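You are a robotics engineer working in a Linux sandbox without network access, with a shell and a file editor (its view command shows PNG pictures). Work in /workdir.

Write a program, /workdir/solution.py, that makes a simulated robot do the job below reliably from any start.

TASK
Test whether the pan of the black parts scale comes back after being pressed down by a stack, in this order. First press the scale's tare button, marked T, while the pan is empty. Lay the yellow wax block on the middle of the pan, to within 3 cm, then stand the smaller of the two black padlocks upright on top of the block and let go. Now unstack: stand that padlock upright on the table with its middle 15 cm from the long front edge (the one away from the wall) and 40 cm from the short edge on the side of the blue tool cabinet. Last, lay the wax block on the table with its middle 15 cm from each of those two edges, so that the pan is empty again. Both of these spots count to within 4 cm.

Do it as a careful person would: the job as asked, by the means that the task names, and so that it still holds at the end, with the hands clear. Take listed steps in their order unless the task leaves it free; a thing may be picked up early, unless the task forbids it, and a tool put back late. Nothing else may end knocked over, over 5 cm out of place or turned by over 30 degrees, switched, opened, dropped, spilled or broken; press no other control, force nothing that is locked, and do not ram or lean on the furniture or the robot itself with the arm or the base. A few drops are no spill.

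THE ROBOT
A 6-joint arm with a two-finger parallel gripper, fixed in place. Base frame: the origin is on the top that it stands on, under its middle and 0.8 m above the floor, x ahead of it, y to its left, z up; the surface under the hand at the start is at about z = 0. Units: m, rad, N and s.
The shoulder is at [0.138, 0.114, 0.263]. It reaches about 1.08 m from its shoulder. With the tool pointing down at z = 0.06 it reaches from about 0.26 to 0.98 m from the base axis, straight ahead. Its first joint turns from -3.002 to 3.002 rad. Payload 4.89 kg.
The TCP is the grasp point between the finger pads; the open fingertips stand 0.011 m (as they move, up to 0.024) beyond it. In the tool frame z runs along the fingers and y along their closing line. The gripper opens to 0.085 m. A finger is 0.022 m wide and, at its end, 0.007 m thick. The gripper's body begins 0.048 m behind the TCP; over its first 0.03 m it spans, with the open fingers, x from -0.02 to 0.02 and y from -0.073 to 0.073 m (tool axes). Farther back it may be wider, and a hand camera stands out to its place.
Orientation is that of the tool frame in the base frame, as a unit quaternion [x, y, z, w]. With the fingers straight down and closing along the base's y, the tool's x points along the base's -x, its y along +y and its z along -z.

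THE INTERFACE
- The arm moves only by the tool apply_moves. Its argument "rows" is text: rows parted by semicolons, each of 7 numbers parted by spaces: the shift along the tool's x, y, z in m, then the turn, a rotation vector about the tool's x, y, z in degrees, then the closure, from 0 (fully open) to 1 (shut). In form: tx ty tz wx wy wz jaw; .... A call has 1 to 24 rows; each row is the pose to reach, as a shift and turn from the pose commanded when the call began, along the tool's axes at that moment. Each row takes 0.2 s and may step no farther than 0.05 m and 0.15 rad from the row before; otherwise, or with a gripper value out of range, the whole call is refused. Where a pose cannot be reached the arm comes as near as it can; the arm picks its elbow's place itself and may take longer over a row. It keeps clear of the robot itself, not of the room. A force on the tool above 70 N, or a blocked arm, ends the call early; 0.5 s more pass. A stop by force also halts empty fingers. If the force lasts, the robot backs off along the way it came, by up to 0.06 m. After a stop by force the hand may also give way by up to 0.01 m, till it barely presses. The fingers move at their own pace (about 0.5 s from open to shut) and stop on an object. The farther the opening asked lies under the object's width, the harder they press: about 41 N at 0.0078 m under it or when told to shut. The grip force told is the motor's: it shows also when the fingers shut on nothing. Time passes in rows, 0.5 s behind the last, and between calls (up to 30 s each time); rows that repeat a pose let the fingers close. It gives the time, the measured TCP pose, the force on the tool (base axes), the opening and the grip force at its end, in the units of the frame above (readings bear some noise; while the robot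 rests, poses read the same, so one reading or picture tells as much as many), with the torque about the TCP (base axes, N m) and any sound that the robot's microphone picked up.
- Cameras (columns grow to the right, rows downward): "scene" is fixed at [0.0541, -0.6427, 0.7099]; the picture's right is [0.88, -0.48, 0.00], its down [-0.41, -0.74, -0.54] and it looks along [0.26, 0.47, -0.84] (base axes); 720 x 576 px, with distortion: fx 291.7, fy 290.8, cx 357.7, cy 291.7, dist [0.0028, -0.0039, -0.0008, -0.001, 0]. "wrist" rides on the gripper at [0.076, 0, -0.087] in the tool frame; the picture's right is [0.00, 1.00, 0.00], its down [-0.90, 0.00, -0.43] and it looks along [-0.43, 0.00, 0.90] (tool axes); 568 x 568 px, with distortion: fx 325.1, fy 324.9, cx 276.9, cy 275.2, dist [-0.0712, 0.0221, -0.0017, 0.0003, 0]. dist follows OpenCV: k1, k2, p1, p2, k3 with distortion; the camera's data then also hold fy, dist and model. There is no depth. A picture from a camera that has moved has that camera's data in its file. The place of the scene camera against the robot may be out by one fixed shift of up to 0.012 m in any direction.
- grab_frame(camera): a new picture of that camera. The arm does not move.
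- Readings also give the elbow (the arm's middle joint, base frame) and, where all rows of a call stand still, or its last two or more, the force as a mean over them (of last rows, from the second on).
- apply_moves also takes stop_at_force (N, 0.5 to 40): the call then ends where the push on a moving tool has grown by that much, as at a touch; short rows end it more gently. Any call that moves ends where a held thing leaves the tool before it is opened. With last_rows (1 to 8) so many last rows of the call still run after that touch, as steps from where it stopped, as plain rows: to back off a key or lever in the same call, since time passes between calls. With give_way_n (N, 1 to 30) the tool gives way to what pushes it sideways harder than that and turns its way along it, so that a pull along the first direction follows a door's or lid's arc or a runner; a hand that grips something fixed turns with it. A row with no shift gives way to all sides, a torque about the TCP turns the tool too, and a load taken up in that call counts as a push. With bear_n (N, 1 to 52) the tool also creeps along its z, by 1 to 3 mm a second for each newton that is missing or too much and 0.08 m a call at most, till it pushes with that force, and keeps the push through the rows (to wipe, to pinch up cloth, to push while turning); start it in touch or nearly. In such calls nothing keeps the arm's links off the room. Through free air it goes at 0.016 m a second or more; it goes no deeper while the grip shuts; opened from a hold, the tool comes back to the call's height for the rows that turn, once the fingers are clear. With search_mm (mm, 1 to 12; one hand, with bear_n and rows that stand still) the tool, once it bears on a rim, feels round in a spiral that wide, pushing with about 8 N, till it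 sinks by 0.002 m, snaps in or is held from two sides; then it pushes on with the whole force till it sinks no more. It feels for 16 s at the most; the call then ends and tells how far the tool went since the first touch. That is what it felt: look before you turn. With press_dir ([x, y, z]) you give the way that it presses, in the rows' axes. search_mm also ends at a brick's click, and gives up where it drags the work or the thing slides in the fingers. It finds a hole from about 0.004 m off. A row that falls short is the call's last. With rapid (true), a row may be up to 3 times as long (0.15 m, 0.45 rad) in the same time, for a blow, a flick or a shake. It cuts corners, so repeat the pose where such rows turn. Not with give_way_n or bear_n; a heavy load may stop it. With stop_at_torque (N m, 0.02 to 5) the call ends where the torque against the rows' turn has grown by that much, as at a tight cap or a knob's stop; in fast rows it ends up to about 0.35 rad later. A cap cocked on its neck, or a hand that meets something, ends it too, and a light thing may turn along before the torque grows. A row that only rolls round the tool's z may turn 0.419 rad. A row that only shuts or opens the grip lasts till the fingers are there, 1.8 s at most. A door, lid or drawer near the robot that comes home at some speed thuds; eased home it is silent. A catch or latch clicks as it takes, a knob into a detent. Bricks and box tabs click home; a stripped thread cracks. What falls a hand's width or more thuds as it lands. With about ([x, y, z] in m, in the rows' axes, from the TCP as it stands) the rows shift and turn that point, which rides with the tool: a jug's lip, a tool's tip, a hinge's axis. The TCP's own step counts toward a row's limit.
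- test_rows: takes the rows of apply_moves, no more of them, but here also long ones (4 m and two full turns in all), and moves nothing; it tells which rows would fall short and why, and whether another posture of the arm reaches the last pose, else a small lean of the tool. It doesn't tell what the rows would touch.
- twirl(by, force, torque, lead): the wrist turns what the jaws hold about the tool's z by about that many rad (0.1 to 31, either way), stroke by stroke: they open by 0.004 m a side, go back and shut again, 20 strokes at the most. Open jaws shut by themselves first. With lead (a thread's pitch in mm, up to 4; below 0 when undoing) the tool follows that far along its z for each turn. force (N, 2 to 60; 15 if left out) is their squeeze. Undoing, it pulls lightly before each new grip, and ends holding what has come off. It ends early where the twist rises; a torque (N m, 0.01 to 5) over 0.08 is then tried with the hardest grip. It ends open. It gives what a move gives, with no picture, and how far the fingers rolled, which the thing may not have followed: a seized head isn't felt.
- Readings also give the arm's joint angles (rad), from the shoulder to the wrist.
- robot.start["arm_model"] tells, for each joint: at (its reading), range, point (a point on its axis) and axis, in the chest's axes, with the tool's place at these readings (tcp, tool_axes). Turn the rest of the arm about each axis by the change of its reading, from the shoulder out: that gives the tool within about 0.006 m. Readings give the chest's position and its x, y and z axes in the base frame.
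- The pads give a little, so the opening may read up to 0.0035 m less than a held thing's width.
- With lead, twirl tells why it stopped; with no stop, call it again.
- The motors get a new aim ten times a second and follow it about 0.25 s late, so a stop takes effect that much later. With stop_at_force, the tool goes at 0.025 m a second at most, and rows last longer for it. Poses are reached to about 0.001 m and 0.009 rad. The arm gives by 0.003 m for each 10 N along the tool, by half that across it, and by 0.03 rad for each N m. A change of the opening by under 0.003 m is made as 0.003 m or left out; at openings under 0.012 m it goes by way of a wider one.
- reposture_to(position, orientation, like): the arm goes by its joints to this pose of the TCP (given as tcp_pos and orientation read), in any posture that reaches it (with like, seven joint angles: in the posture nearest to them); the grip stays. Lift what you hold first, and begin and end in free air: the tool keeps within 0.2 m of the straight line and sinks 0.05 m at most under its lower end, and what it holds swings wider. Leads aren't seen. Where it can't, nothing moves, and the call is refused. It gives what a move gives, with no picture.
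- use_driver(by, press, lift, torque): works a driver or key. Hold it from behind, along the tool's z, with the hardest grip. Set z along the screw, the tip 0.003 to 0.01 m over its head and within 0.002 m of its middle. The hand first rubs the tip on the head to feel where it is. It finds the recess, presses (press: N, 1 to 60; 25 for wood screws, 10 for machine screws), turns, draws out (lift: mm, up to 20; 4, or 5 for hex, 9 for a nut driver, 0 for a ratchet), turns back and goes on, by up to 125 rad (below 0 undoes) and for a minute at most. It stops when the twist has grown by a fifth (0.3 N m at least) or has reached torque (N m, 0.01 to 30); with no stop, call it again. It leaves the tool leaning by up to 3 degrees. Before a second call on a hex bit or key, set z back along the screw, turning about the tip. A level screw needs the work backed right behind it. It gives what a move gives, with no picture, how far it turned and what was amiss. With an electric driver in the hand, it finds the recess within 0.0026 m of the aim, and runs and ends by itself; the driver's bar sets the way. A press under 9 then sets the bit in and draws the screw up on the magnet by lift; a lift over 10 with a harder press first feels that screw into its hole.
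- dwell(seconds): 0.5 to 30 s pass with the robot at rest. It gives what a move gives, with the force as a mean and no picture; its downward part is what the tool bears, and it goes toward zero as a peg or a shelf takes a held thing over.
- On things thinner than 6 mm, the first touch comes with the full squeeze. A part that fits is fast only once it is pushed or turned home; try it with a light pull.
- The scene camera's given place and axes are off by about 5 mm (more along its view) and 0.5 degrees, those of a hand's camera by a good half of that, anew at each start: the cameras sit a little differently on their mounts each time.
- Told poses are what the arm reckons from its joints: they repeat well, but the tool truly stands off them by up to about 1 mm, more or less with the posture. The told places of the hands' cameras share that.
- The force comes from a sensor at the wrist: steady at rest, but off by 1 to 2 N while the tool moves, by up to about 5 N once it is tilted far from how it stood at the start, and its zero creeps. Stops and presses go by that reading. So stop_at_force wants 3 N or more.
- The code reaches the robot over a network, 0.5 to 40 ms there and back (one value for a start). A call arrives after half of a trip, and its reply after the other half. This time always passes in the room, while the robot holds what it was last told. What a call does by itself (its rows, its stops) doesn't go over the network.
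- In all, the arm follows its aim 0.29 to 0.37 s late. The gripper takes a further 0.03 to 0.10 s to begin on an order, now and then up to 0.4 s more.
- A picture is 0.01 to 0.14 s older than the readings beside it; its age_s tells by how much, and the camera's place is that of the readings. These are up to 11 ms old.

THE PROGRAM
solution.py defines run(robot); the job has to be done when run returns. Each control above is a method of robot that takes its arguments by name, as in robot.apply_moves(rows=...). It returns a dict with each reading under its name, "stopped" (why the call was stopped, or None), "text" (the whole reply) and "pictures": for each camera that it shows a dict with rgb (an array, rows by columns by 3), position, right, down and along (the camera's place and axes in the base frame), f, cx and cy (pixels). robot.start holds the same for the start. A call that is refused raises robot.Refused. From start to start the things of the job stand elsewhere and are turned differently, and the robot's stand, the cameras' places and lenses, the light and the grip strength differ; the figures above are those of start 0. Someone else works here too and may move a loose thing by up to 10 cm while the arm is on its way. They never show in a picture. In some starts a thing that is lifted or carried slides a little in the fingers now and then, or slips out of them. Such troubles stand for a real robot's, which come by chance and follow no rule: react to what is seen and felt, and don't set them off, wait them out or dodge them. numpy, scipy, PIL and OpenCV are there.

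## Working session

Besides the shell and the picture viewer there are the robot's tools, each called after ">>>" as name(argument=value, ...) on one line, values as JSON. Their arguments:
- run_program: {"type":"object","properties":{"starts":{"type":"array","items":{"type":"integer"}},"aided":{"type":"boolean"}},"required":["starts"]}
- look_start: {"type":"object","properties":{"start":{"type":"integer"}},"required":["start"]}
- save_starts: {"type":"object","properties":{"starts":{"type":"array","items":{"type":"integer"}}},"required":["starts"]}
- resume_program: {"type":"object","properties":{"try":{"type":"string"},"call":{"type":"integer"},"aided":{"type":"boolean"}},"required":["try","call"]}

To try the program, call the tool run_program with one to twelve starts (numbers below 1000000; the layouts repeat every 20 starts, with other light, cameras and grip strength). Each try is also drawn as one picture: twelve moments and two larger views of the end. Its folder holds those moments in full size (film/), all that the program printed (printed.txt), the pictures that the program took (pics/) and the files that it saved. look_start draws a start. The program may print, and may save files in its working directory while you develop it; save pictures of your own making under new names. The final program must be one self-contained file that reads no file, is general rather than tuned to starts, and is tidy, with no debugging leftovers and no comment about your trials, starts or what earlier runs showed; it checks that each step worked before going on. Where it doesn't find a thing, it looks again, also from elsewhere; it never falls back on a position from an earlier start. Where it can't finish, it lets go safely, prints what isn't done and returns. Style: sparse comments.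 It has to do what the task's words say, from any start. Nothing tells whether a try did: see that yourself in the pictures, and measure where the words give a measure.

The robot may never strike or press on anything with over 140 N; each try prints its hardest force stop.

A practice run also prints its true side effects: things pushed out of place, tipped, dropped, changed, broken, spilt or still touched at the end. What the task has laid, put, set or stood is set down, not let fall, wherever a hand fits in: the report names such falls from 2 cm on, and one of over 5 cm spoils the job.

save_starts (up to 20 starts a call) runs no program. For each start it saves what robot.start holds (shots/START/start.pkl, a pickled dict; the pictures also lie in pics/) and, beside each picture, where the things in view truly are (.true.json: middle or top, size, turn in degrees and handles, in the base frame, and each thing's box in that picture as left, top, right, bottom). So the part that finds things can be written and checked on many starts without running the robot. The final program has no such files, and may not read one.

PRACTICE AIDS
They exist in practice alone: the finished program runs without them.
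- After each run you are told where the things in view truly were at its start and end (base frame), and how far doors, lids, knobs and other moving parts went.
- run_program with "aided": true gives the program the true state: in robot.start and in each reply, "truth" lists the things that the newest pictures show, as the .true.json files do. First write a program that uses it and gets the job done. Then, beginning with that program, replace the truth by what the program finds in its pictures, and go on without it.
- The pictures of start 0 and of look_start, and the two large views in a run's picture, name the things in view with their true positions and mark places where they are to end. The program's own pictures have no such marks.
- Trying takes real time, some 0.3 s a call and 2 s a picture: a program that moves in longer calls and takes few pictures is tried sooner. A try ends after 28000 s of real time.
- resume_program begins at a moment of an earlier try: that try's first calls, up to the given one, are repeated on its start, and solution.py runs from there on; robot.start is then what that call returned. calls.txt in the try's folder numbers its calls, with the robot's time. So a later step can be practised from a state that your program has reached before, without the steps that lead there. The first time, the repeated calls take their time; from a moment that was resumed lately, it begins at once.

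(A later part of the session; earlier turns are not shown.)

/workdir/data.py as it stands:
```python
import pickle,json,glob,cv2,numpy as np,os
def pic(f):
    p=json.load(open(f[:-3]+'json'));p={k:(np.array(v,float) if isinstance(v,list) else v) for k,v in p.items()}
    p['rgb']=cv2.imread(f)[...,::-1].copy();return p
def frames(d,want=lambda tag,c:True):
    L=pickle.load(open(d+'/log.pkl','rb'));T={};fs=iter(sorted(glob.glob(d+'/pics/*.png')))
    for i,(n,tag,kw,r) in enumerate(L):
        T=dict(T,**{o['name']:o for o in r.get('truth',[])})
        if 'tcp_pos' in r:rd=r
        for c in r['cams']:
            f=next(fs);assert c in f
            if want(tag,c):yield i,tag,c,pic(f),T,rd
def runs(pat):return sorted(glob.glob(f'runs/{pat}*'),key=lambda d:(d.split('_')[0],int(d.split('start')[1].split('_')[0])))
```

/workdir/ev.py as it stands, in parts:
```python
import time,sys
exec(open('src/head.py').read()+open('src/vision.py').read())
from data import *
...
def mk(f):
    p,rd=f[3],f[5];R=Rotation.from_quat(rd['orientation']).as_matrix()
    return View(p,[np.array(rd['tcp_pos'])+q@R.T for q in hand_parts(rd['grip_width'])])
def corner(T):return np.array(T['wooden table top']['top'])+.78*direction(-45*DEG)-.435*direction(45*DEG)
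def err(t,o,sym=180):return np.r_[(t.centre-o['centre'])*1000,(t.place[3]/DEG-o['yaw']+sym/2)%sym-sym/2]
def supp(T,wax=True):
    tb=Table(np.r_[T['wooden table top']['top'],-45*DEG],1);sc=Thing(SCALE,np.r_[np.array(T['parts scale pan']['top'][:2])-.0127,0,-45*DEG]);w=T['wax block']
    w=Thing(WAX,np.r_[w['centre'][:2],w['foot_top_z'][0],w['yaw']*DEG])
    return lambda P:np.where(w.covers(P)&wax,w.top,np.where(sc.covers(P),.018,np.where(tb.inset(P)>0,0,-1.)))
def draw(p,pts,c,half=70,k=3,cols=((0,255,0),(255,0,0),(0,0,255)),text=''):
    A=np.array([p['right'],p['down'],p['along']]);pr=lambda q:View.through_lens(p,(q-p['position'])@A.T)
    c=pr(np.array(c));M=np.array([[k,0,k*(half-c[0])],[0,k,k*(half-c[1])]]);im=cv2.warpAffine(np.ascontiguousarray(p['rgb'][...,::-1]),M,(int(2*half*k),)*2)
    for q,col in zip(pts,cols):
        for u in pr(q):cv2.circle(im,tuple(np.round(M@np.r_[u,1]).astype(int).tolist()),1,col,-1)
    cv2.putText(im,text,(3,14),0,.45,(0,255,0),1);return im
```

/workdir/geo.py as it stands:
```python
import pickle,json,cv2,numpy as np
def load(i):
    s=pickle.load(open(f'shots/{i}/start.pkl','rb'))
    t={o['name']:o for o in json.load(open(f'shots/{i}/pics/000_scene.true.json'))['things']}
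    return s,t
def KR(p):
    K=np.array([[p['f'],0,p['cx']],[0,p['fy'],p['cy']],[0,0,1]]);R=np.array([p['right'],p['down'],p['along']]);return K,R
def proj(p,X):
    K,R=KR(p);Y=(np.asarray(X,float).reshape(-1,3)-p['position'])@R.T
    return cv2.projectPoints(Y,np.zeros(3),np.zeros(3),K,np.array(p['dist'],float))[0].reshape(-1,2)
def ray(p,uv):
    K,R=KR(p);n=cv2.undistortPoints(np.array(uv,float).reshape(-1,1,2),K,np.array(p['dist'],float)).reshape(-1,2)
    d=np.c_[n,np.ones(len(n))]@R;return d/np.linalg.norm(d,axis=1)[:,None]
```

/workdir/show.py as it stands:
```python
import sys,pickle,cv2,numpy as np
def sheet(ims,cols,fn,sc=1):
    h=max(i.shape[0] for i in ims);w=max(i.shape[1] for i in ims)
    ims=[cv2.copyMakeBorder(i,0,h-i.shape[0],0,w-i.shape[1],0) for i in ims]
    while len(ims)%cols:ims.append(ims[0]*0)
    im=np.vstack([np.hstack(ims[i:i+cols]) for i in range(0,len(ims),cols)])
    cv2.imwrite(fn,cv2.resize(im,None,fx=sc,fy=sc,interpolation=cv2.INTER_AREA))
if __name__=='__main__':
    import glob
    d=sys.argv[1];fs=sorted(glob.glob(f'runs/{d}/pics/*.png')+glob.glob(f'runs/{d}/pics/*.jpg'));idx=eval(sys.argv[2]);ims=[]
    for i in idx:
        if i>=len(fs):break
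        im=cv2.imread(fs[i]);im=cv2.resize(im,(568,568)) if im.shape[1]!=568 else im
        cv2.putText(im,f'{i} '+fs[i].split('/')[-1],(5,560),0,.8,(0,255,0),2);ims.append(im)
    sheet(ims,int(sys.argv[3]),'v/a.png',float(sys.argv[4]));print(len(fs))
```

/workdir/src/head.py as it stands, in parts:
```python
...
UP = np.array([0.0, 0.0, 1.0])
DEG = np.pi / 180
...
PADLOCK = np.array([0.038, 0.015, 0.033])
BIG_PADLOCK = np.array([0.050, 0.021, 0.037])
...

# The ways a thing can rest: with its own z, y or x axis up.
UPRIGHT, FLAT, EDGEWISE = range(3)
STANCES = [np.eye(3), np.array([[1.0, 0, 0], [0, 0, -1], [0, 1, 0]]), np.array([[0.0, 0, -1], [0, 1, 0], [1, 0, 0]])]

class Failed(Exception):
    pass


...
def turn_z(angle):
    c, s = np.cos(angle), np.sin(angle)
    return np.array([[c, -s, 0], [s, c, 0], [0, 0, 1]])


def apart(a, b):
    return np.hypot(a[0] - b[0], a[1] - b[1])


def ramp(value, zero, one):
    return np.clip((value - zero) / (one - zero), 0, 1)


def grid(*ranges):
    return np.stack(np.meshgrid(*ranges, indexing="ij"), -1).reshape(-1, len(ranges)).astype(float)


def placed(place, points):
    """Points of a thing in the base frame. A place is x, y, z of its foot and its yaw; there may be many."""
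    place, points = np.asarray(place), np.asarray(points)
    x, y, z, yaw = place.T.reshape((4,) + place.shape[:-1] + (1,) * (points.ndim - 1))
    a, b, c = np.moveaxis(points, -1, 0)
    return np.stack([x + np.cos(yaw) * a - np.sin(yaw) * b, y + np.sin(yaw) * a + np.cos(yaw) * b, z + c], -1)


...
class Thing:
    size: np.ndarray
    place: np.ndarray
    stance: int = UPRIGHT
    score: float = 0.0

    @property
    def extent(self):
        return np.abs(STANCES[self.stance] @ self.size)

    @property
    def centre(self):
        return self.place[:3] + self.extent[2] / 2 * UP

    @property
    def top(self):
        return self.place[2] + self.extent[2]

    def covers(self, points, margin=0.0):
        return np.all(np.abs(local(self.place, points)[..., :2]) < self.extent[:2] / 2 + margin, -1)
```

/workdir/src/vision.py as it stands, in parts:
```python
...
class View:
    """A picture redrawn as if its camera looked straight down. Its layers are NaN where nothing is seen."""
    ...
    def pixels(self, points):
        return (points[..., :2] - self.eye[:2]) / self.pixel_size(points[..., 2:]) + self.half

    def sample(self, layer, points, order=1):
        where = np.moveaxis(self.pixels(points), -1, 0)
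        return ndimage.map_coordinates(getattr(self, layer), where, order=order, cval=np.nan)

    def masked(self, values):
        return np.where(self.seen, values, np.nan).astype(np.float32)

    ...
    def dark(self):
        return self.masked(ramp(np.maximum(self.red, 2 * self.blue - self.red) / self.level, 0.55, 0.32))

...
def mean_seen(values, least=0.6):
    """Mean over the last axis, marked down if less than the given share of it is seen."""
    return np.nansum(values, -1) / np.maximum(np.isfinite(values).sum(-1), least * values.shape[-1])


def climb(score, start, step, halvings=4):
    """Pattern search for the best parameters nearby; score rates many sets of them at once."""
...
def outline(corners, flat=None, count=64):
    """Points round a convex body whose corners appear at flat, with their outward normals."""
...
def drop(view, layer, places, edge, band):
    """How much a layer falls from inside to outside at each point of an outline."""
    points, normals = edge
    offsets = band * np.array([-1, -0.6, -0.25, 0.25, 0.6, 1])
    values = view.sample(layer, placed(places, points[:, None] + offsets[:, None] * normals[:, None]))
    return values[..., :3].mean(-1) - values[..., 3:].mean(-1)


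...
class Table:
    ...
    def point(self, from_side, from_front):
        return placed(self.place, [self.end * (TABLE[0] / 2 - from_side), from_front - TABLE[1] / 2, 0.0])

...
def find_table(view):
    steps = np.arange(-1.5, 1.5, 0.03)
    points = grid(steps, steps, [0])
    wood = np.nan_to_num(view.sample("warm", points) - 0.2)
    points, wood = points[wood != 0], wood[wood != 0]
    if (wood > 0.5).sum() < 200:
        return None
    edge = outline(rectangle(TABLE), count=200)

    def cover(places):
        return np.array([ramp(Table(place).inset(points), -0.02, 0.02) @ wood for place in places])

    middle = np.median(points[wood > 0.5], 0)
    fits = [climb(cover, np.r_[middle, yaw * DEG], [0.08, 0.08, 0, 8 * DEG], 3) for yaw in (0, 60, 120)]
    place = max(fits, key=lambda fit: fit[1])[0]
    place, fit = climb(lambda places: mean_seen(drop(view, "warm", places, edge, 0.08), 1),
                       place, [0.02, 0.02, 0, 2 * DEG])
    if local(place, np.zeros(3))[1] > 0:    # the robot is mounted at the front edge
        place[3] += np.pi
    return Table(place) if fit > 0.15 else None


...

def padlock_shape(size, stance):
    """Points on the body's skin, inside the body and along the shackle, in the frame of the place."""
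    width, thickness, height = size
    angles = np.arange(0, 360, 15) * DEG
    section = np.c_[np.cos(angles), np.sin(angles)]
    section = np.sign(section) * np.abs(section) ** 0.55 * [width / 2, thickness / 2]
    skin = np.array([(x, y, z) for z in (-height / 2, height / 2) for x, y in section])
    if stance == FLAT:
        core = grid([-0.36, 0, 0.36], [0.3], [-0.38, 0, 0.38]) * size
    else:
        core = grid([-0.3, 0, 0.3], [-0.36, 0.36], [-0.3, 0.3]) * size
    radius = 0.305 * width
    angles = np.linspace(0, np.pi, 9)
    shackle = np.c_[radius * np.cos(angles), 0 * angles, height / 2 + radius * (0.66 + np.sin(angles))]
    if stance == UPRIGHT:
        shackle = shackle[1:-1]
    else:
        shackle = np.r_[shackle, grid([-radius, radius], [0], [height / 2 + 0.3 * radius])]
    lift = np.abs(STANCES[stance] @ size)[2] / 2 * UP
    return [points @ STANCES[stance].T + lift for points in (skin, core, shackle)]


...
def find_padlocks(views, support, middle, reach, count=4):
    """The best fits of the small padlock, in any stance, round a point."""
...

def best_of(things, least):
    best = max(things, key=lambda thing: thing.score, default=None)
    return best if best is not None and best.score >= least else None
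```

View /workdir/v/a.png

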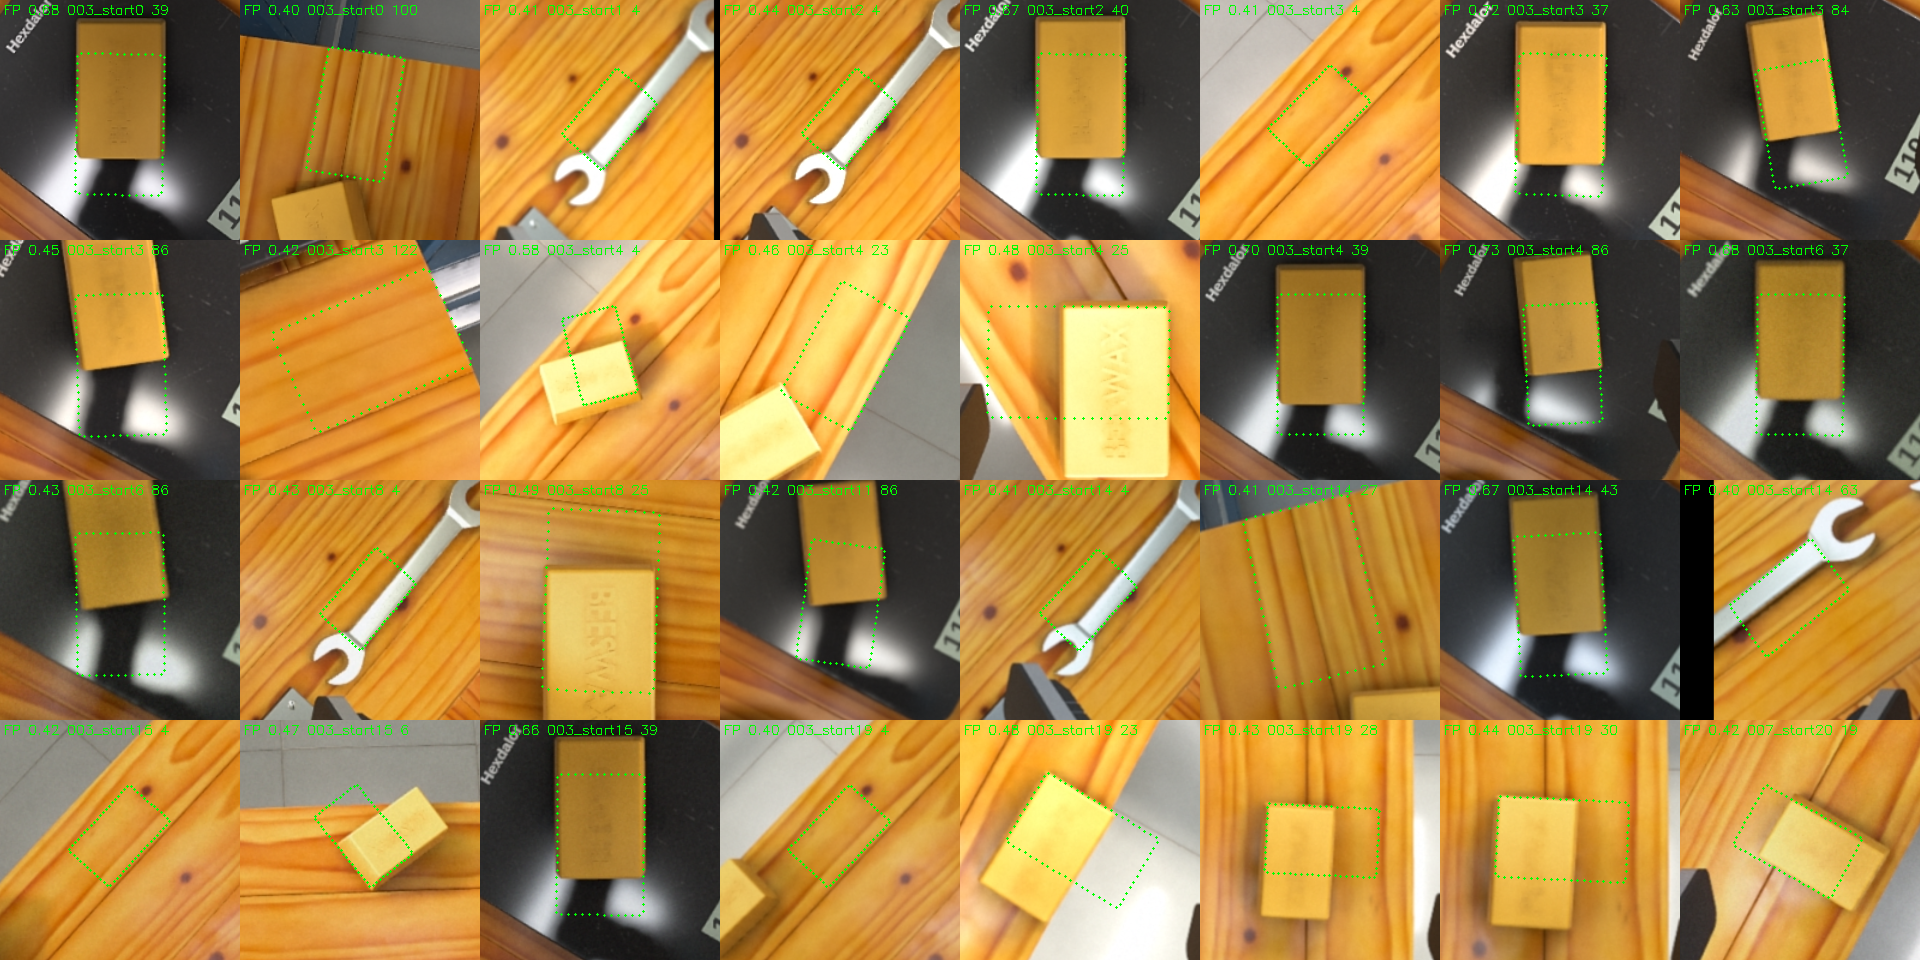

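```bash
cd /workdir && sed -i 's/for yaw in (0, 60, 120)\]/for yaw in range(0, 180, 20)]/' src/vision.py && cat > e6.py <<'E'
from ev import *
ims=[];S={};FP=[];E=[];TT=[]
def pts(c,v):
    skin,core,sh=padlock_shape(c.size,c.stance);return [placed(c.place,q) for q in (outline(skin,v.pixels(placed(c.place,skin)),30)[0],core,sh)]
if __name__=='__main__':
  for d in runs('003')+runs('007'):
    for f in frames(d,lambda t,c:c=='wrist' and (t in('survey','on scale','lying','x') or t in[k+' small padlock' for k in('high','mid','near','left')])):
        T=f[4];v=mk(f)
        if 'small padlock' not in T or 'parts scale pan' not in T or 'wax block' not in T:continue
        w=T['small padlock'];c=np.array(w['centre'])
        if np.isfinite(v.sample('warm',c+grid([-.02,.02],[-.02,.02],[-.02,.02]))).mean()<1:continue
        t0=time.time();C=find_padlocks([v],supp(T),c,.12);TT.append(time.time()-t0)
        st=0 if w['tilt']<20 else 1
        ok=lambda k:apart(k.place,c)<(.02 if st else .009) and k.stance==st
        b=best_of([k for k in C if not ok(k)],-9);g=best_of([k for k in C if ok(k)],-9);bs=b.score if b else 0;gs=g.score if g else 0
        S.setdefault((st,round(w['foot_top_z'][0],2)),[]).append((gs,bs,gs-bs))
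        if g and not st:E.append(err(g,w))
        if bs>gs-.1 or gs<.6:
            for k in (g,b):ims.append(draw(f[3],pts(k,v) if k else [],k.centre if k else c,60,2,text='%s %.2f %s %d'%(k.stance if k else '',k.score if k else 0,d[5:],f[0])))
  for k,s in S.items():print(k,len(s),np.min(s,0)*100,np.median(s,0)*100,np.max(s,0)*100)
  print(np.abs(E).max(0),np.std(E,0),len(ims),max(TT))
  if ims:sheet(ims[:40],8,'v/a.png',1)
E
python e1.py 2>&1 | head -1 > o1.txt & python e6.py; wait; cat o1.txt
```

```text
(0, 0.0) 85 [  0.    0.  -35.4] [100.6  51.1  52.6] [136.3  88.5 116.7]
(0, 0.05) 32 [  0.   91.1 -96.4] [ 56.7 103.8 -47.8] [168.4 110.6  65.6]
(0, 0.02) 36 [ 79.6  72.7 -19.1] [90.2 99.9 -7.4] [100.9 108.4  21.8]
(1, 0.0) 6 [ 21.6  65.1 -43.5] [109.5  79.4  29.7] [123.1  86.   40.9]
(1, 0.02) 21 [ 78.8  80.2 -35.9] [86.5 89.2 -2.5] [ 95.9 120.3   5.8]
(0, 0.03) 7 [   0.    82.3 -131. ] [127.2 103.   20.7] [141.5 131.   37.6]
[ 7.7  7.  15.5  9.5] [3.  2.6 2.5 2.7] 222 0.47074365615844727
[-846.4 -383.1  -58.7    0.     0.4] [26.7 27.3  2.   1.   1.1] [112.1  49.6   7.8   0.3   0.1] (array([ 6,  8, 34, 41, 44, 57]),)
```

View /workdir/v/a.png

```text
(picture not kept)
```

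```bash
cd /workdir && cat > e7.py <<'E'
from e6 import *
def sets():
    for d in runs('003')+runs('007'):
        cur=[]
        for f in frames(d,lambda t,c:c=='wrist' and (t in('on scale','lying','x') or t in[k+' small padlock' for k in('high','mid','near','left')])):
            if cur and np.linalg.norm(np.subtract(f[4]['small padlock']['centre'],cur[0][4]['small padlock']['centre']))>.002:yield d,cur;cur=[]
            cur.append(f)
        if cur:yield d,cur
if __name__=='__main__':
  ims=[]
  for d,F in sets():
    F=[f for f in F if f[1] in('on scale','lying')]
    for f in F:
        w=f[4]['small padlock'];ims.append(draw(f[3],[],w['centre'],75,1.5,text='%s %s t%d z%.3f'%(d[9:],f[0],w['tilt'],w['foot_top_z'][0])))
  sheet(ims,8,'v/a.png',1)
E
python e7.py
```

```text
(no output)
```

View /workdir/v/a.png

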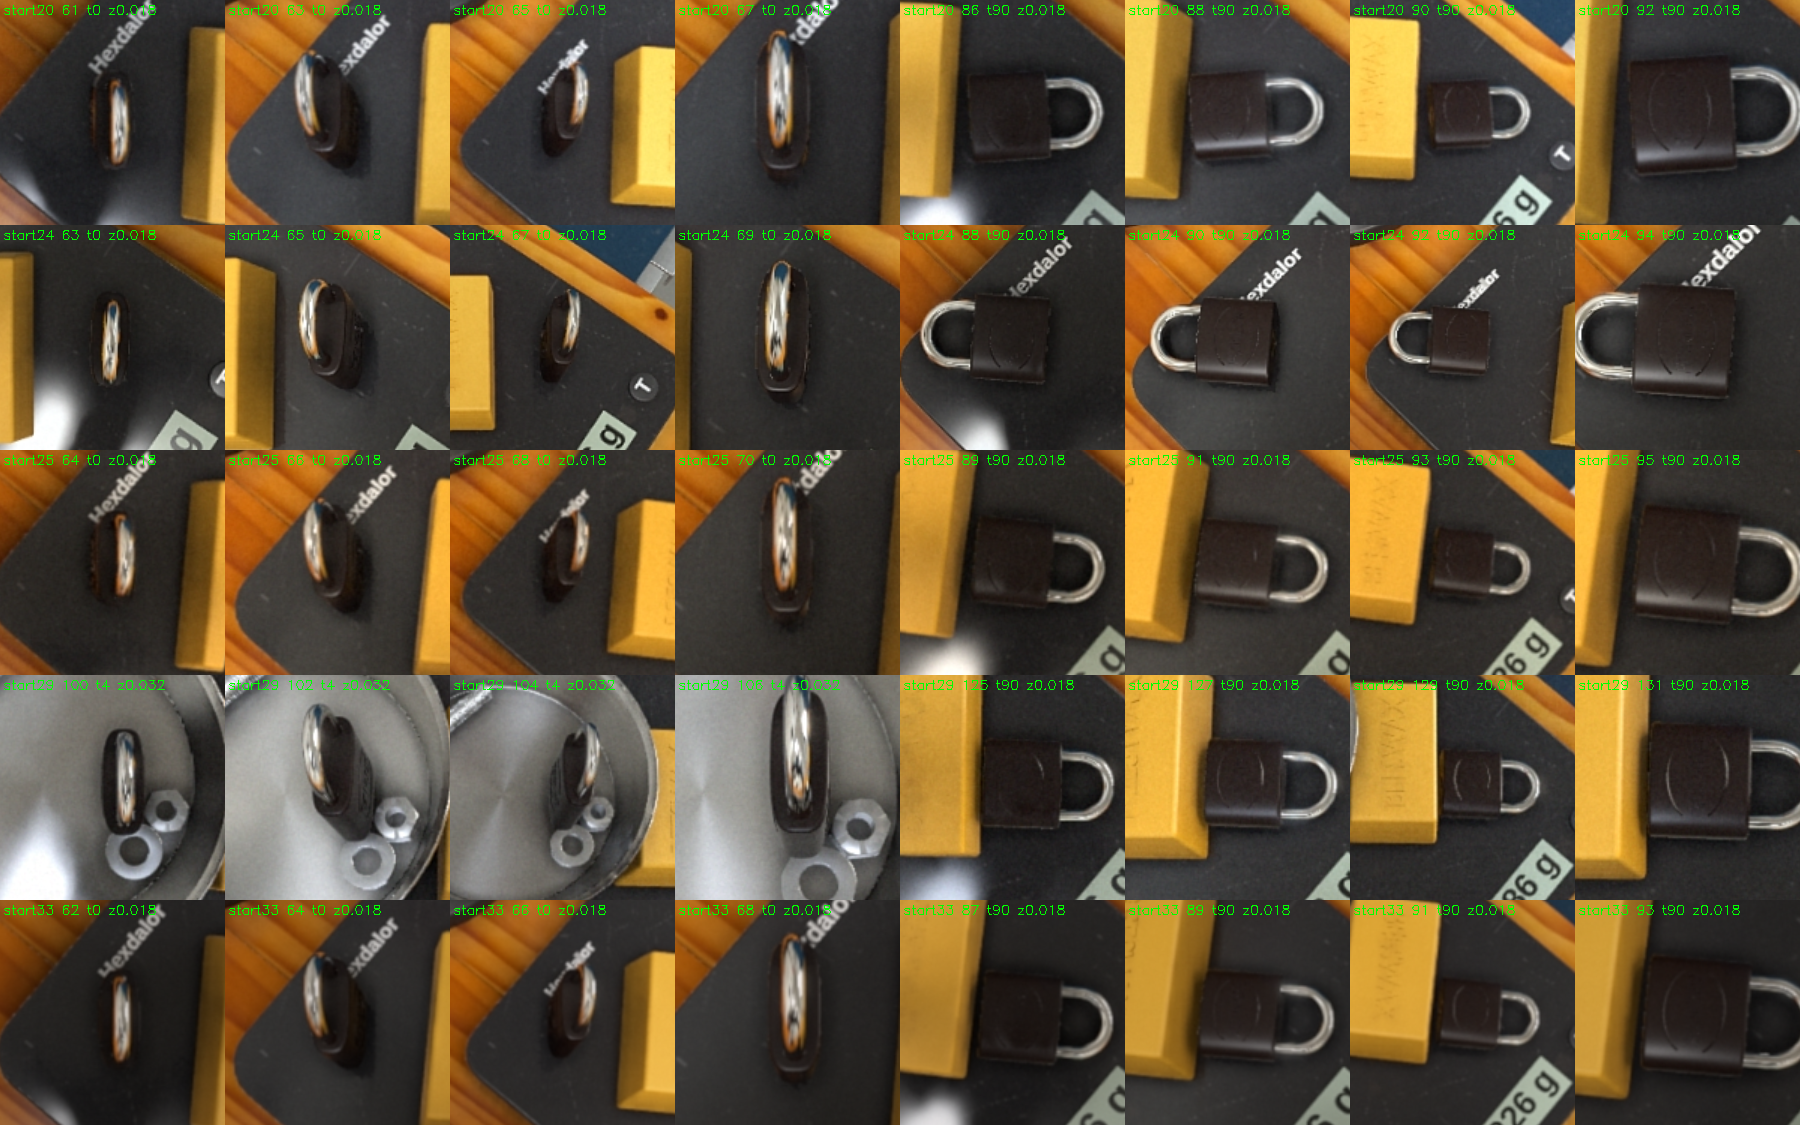

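```bash
cd /workdir && python - <<'E'
s=open('src/vision.py').read()
a=s.index("def padlock_shape");b=s.index("def best_of")
s=s[:a]+'''def padlock_shape(size, lying):
    """Points on the body's skin, inside the body and along the shackle, in the frame of the place."""
    width, thickness, height = size
    angles = np.arange(0, 360, 15) * DEG
    section = np.c_[np.cos(angles), np.sin(angles)]
    section = np.sign(section) * np.abs(section) ** 0.55 * [width / 2, thickness / 2]
    skin = np.array([(x, y, z) for z in (-height / 2, height / 2) for x, y in section])
    radius = 0.305 * width
    angles = np.linspace(0, np.pi, 9)
    shackle = np.c_[radius * np.cos(angles), 0 * angles, height / 2 + radius * (0.66 + np.sin(angles))]
    if lying:
        core = grid([-0.36, 0, 0.36], [0.3], [-0.38, 0, 0.38]) * size
        shackle = np.r_[shackle, grid([-radius, radius], [0], [height / 2 + 0.3 * radius])]
        return [points[:, [2, 0, 1]] + thickness / 2 * UP for points in (skin, core, shackle)]
    core = grid([-0.3, 0, 0.3], [-0.33, 0.33], [-0.3, 0.3]) * size
    return [points + height / 2 * UP for points in (skin, core, shackle[1:-1])]


def padlock_likeness(views, core, shackle, outlined=0.0):
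    """Up to 1 for a bright shackle on a dark body, up to 2 if that body also stands out from its ground."""
    shiny = [mean_seen(view.sample("glint", shackle), 0.8) for view in views]
    dark = [mean_seen(np.maximum(view.sample("dark", core), 0.6 * view.sample("glint", core)), 0.8) for view in views]
    return ((np.mean(shiny, 0) + np.min(shiny, 0)) / 2 + outlined) * ramp(np.mean(dark, 0), 0.4, 0.8)


def fit_padlock(views, padlock):
    views = [view for view in views if view.shows(padlock.centre, 0.02)] or views
    skin, core, shackle = padlock_shape(padlock.size, padlock.lying)
    place = padlock.place
    for band in (0.005, 0.003):
        edges = [outline(skin, view.pixels(placed(place, skin)), 40) for view in views]

        def score(places):
            outlined = [mean_seen(drop(view, "dark", places, edge, band)
                                  + np.tanh(drop(view, "dim", places, edge, band) / 0.5), 0.8) / 2
                        for view, edge in zip(views, edges)]
            return padlock_likeness(views, placed(places, core), placed(places, shackle), np.mean(outlined, 0))
        place, fit = climb(score, place, [band / 2, band / 2, 0, 6 * DEG], 3)
    return Thing(padlock.size, place, padlock.lying, fit)


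def find_padlocks(views, support, middle, reach, stances=(False, True)):
    """The best fits of the small padlock round a point."""
    steps = np.arange(-reach, reach, 0.003)
    spots = grid(middle[0] + steps, middle[1] + steps, [0])
    spots[:, 2] = support(spots)
    spots = spots[spots[:, 2] >= 0]
    near = spots[:, None] + grid([-0.005, 0.005], [-0.005, 0.005], [0.012])
    spots = spots[mean_seen(np.concatenate([view.sample("dark", near) for view in views], -1), 0.5) > 0.3]
    found = []
    for lying in stances if len(spots) else ():
        skin, core, shackle = padlock_shape(PADLOCK, lying)
        yaws = np.arange(0, 360 if lying else 180, 12) * DEG
        scores = np.array([padlock_likeness(views, spots[:, None] + core @ turn_z(yaw).T,
                                            spots[:, None] + shackle @ turn_z(yaw).T) for yaw in yaws])
        best = scores.max(0)
        for _ in range(5):
            k = np.argmax(best)
            if best[k] < 0.08:
                break
            found.append(fit_padlock(views, Thing(PADLOCK, np.r_[spots[k], yaws[scores[:, k].argmax()]], lying)))
            best[np.linalg.norm(spots - spots[k], axis=1) < 0.012] = 0
    return found


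'''+s[b:]
s=s.replace("ramp(np.maximum(self.red, 2 * self.blue - self.red) / self.level, 0.55, 0.32)","ramp(np.maximum(self.red, self.blue) / self.level + 0.3 * self.warm, 0.8, 0.55)")
s=s.replace('''    def masked(self''','''    def shows(self, point, radius):
        return np.isfinite(self.sample("warm", point + radius * grid(*[(-1, 1)] * 3))).all()

    def masked(self''')
open('src/vision.py','w').write(s)
h=open('src/head.py').read()
a=h.index("# The ways a thing");b=h.index("class Failed")
h=h[:a].rstrip()+"\n\n\n"+h[b:]
h=h.replace("    stance: int = UPRIGHT\n","    lying: bool = False                     # a padlock that lies has its shackle toward its yaw\n").replace("np.abs(STANCES[self.stance] @ self.size)","self.size[[2, 0, 1]] if self.lying else self.size")
open('src/head.py','w').write(h)
E
sed -i 's/c.stance/c.lying/' e6.py
cat > e8.py <<'E'
from e7 import *
ims=[];S={};E=[];TT=[];B=[]
for d,F in sets():
    T=F[-1][4];w=T['small padlock'];c=np.array(w['centre'])
    G=[f for f in F if f[1] in('on scale','lying')][:3] or [f for f in F if f[1].split()[0] in('high','mid')][:2]
    if len(G)<2:continue
    V=[mk(f) for f in G];t0=time.time();C=find_padlocks(V,supp(T),c,.12);TT.append(time.time()-t0)
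    st=w['tilt']>20
    ok=lambda k:apart(k.place,c)<(.02 if st else .009) and k.lying==st
    b=best_of([k for k in C if not ok(k)],-9);g=best_of([k for k in C if ok(k)],-9);bs=b.score if b else 0;gs=g.score if g else 0
    S.setdefault((st,round(w['foot_top_z'][0],2)),[]).append((gs,bs,gs-bs))
    if g and not st:E.append(err(g,w))
    if g and not st and c[2]<.03:B.append(fit_padlock(V,Thing(BIG_PADLOCK,g.place)).score/g.score)
    if bs>gs-.25 or gs<.8:
        for k in (g,b):ims.append(draw(G[0][3],pts(k,V[0]) if k else [],k.centre if k else c,60,2,text='%s %.2f %s %d'%(k.lying if k else '',k.score if k else 0,d[5:],G[0][0])))
for k,s in S.items():print(k,len(s),np.min(s,0)*100,np.median(s,0)*100,np.max(s,0)*100)
print(np.abs(E).max(0),np.std(E,0),len(ims),max(TT),max(B))
if ims:sheet(ims[:32],8,'v/a.png',1)
E
python - <<'E' > o1.txt &
from ev import *
for i in range(60):
    s,T=load(i);v=View(s['pictures']['scene'],focal=110);t=find_table(v);t.end=1
    if apart(t.point(0,0),corner(T))>.05:print(i,t.point(0,0)-corner(T));cv2.imwrite('v/b.png',np.hstack([cv2.resize(s['pictures']['scene']['rgb'][...,::-1],(500,400)),cv2.resize(np.dstack([np.nan_to_num(v.warm*255,nan=80)]*3),(400,400))]))
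E
python e8.py; wait; cat o1.txt
```

```text
(False, 0.0) 19 [78.8  0.  78.8] [114.2   0.  114.2] [135.1   0.  135.1]
(False, 0.05) 8 [ 29.5  61.1 -81.3] [ 39.7  72.3 -30.7] [176.  110.9  72.3]
(False, 0.02) 5 [ 62.9  55.1 -16.5] [68.2 60.5  8. ] [ 87.6 104.1  20.4]
(True, 0.0) 2 [49.2 30.4 18.8] [70.3 31.9 38.4] [91.4 33.5 57.9]
(True, 0.02) 5 [77.4 65.1  3.7] [81.  69.2 12. ] [81.3 77.4 13.6]
(False, 0.03) 1 [  0.   64.7 -64.7] [  0.   64.7 -64.7] [  0.   64.7 -64.7]
[7.7 5.  0.5 7. ] [3.  2.5 0.  2.4] 40 1.4332680702209473 0.46219370172287844
14 [-0.1  0.   0. ]
27 [-0.2  0.   0. ]
41 [-0.8 -0.4  0. ][ WARN:0@12.119] global loadsave.cpp:1063 imwrite_ Unsupported depth image for selected encoder is fallbacked to CV_8U.
```

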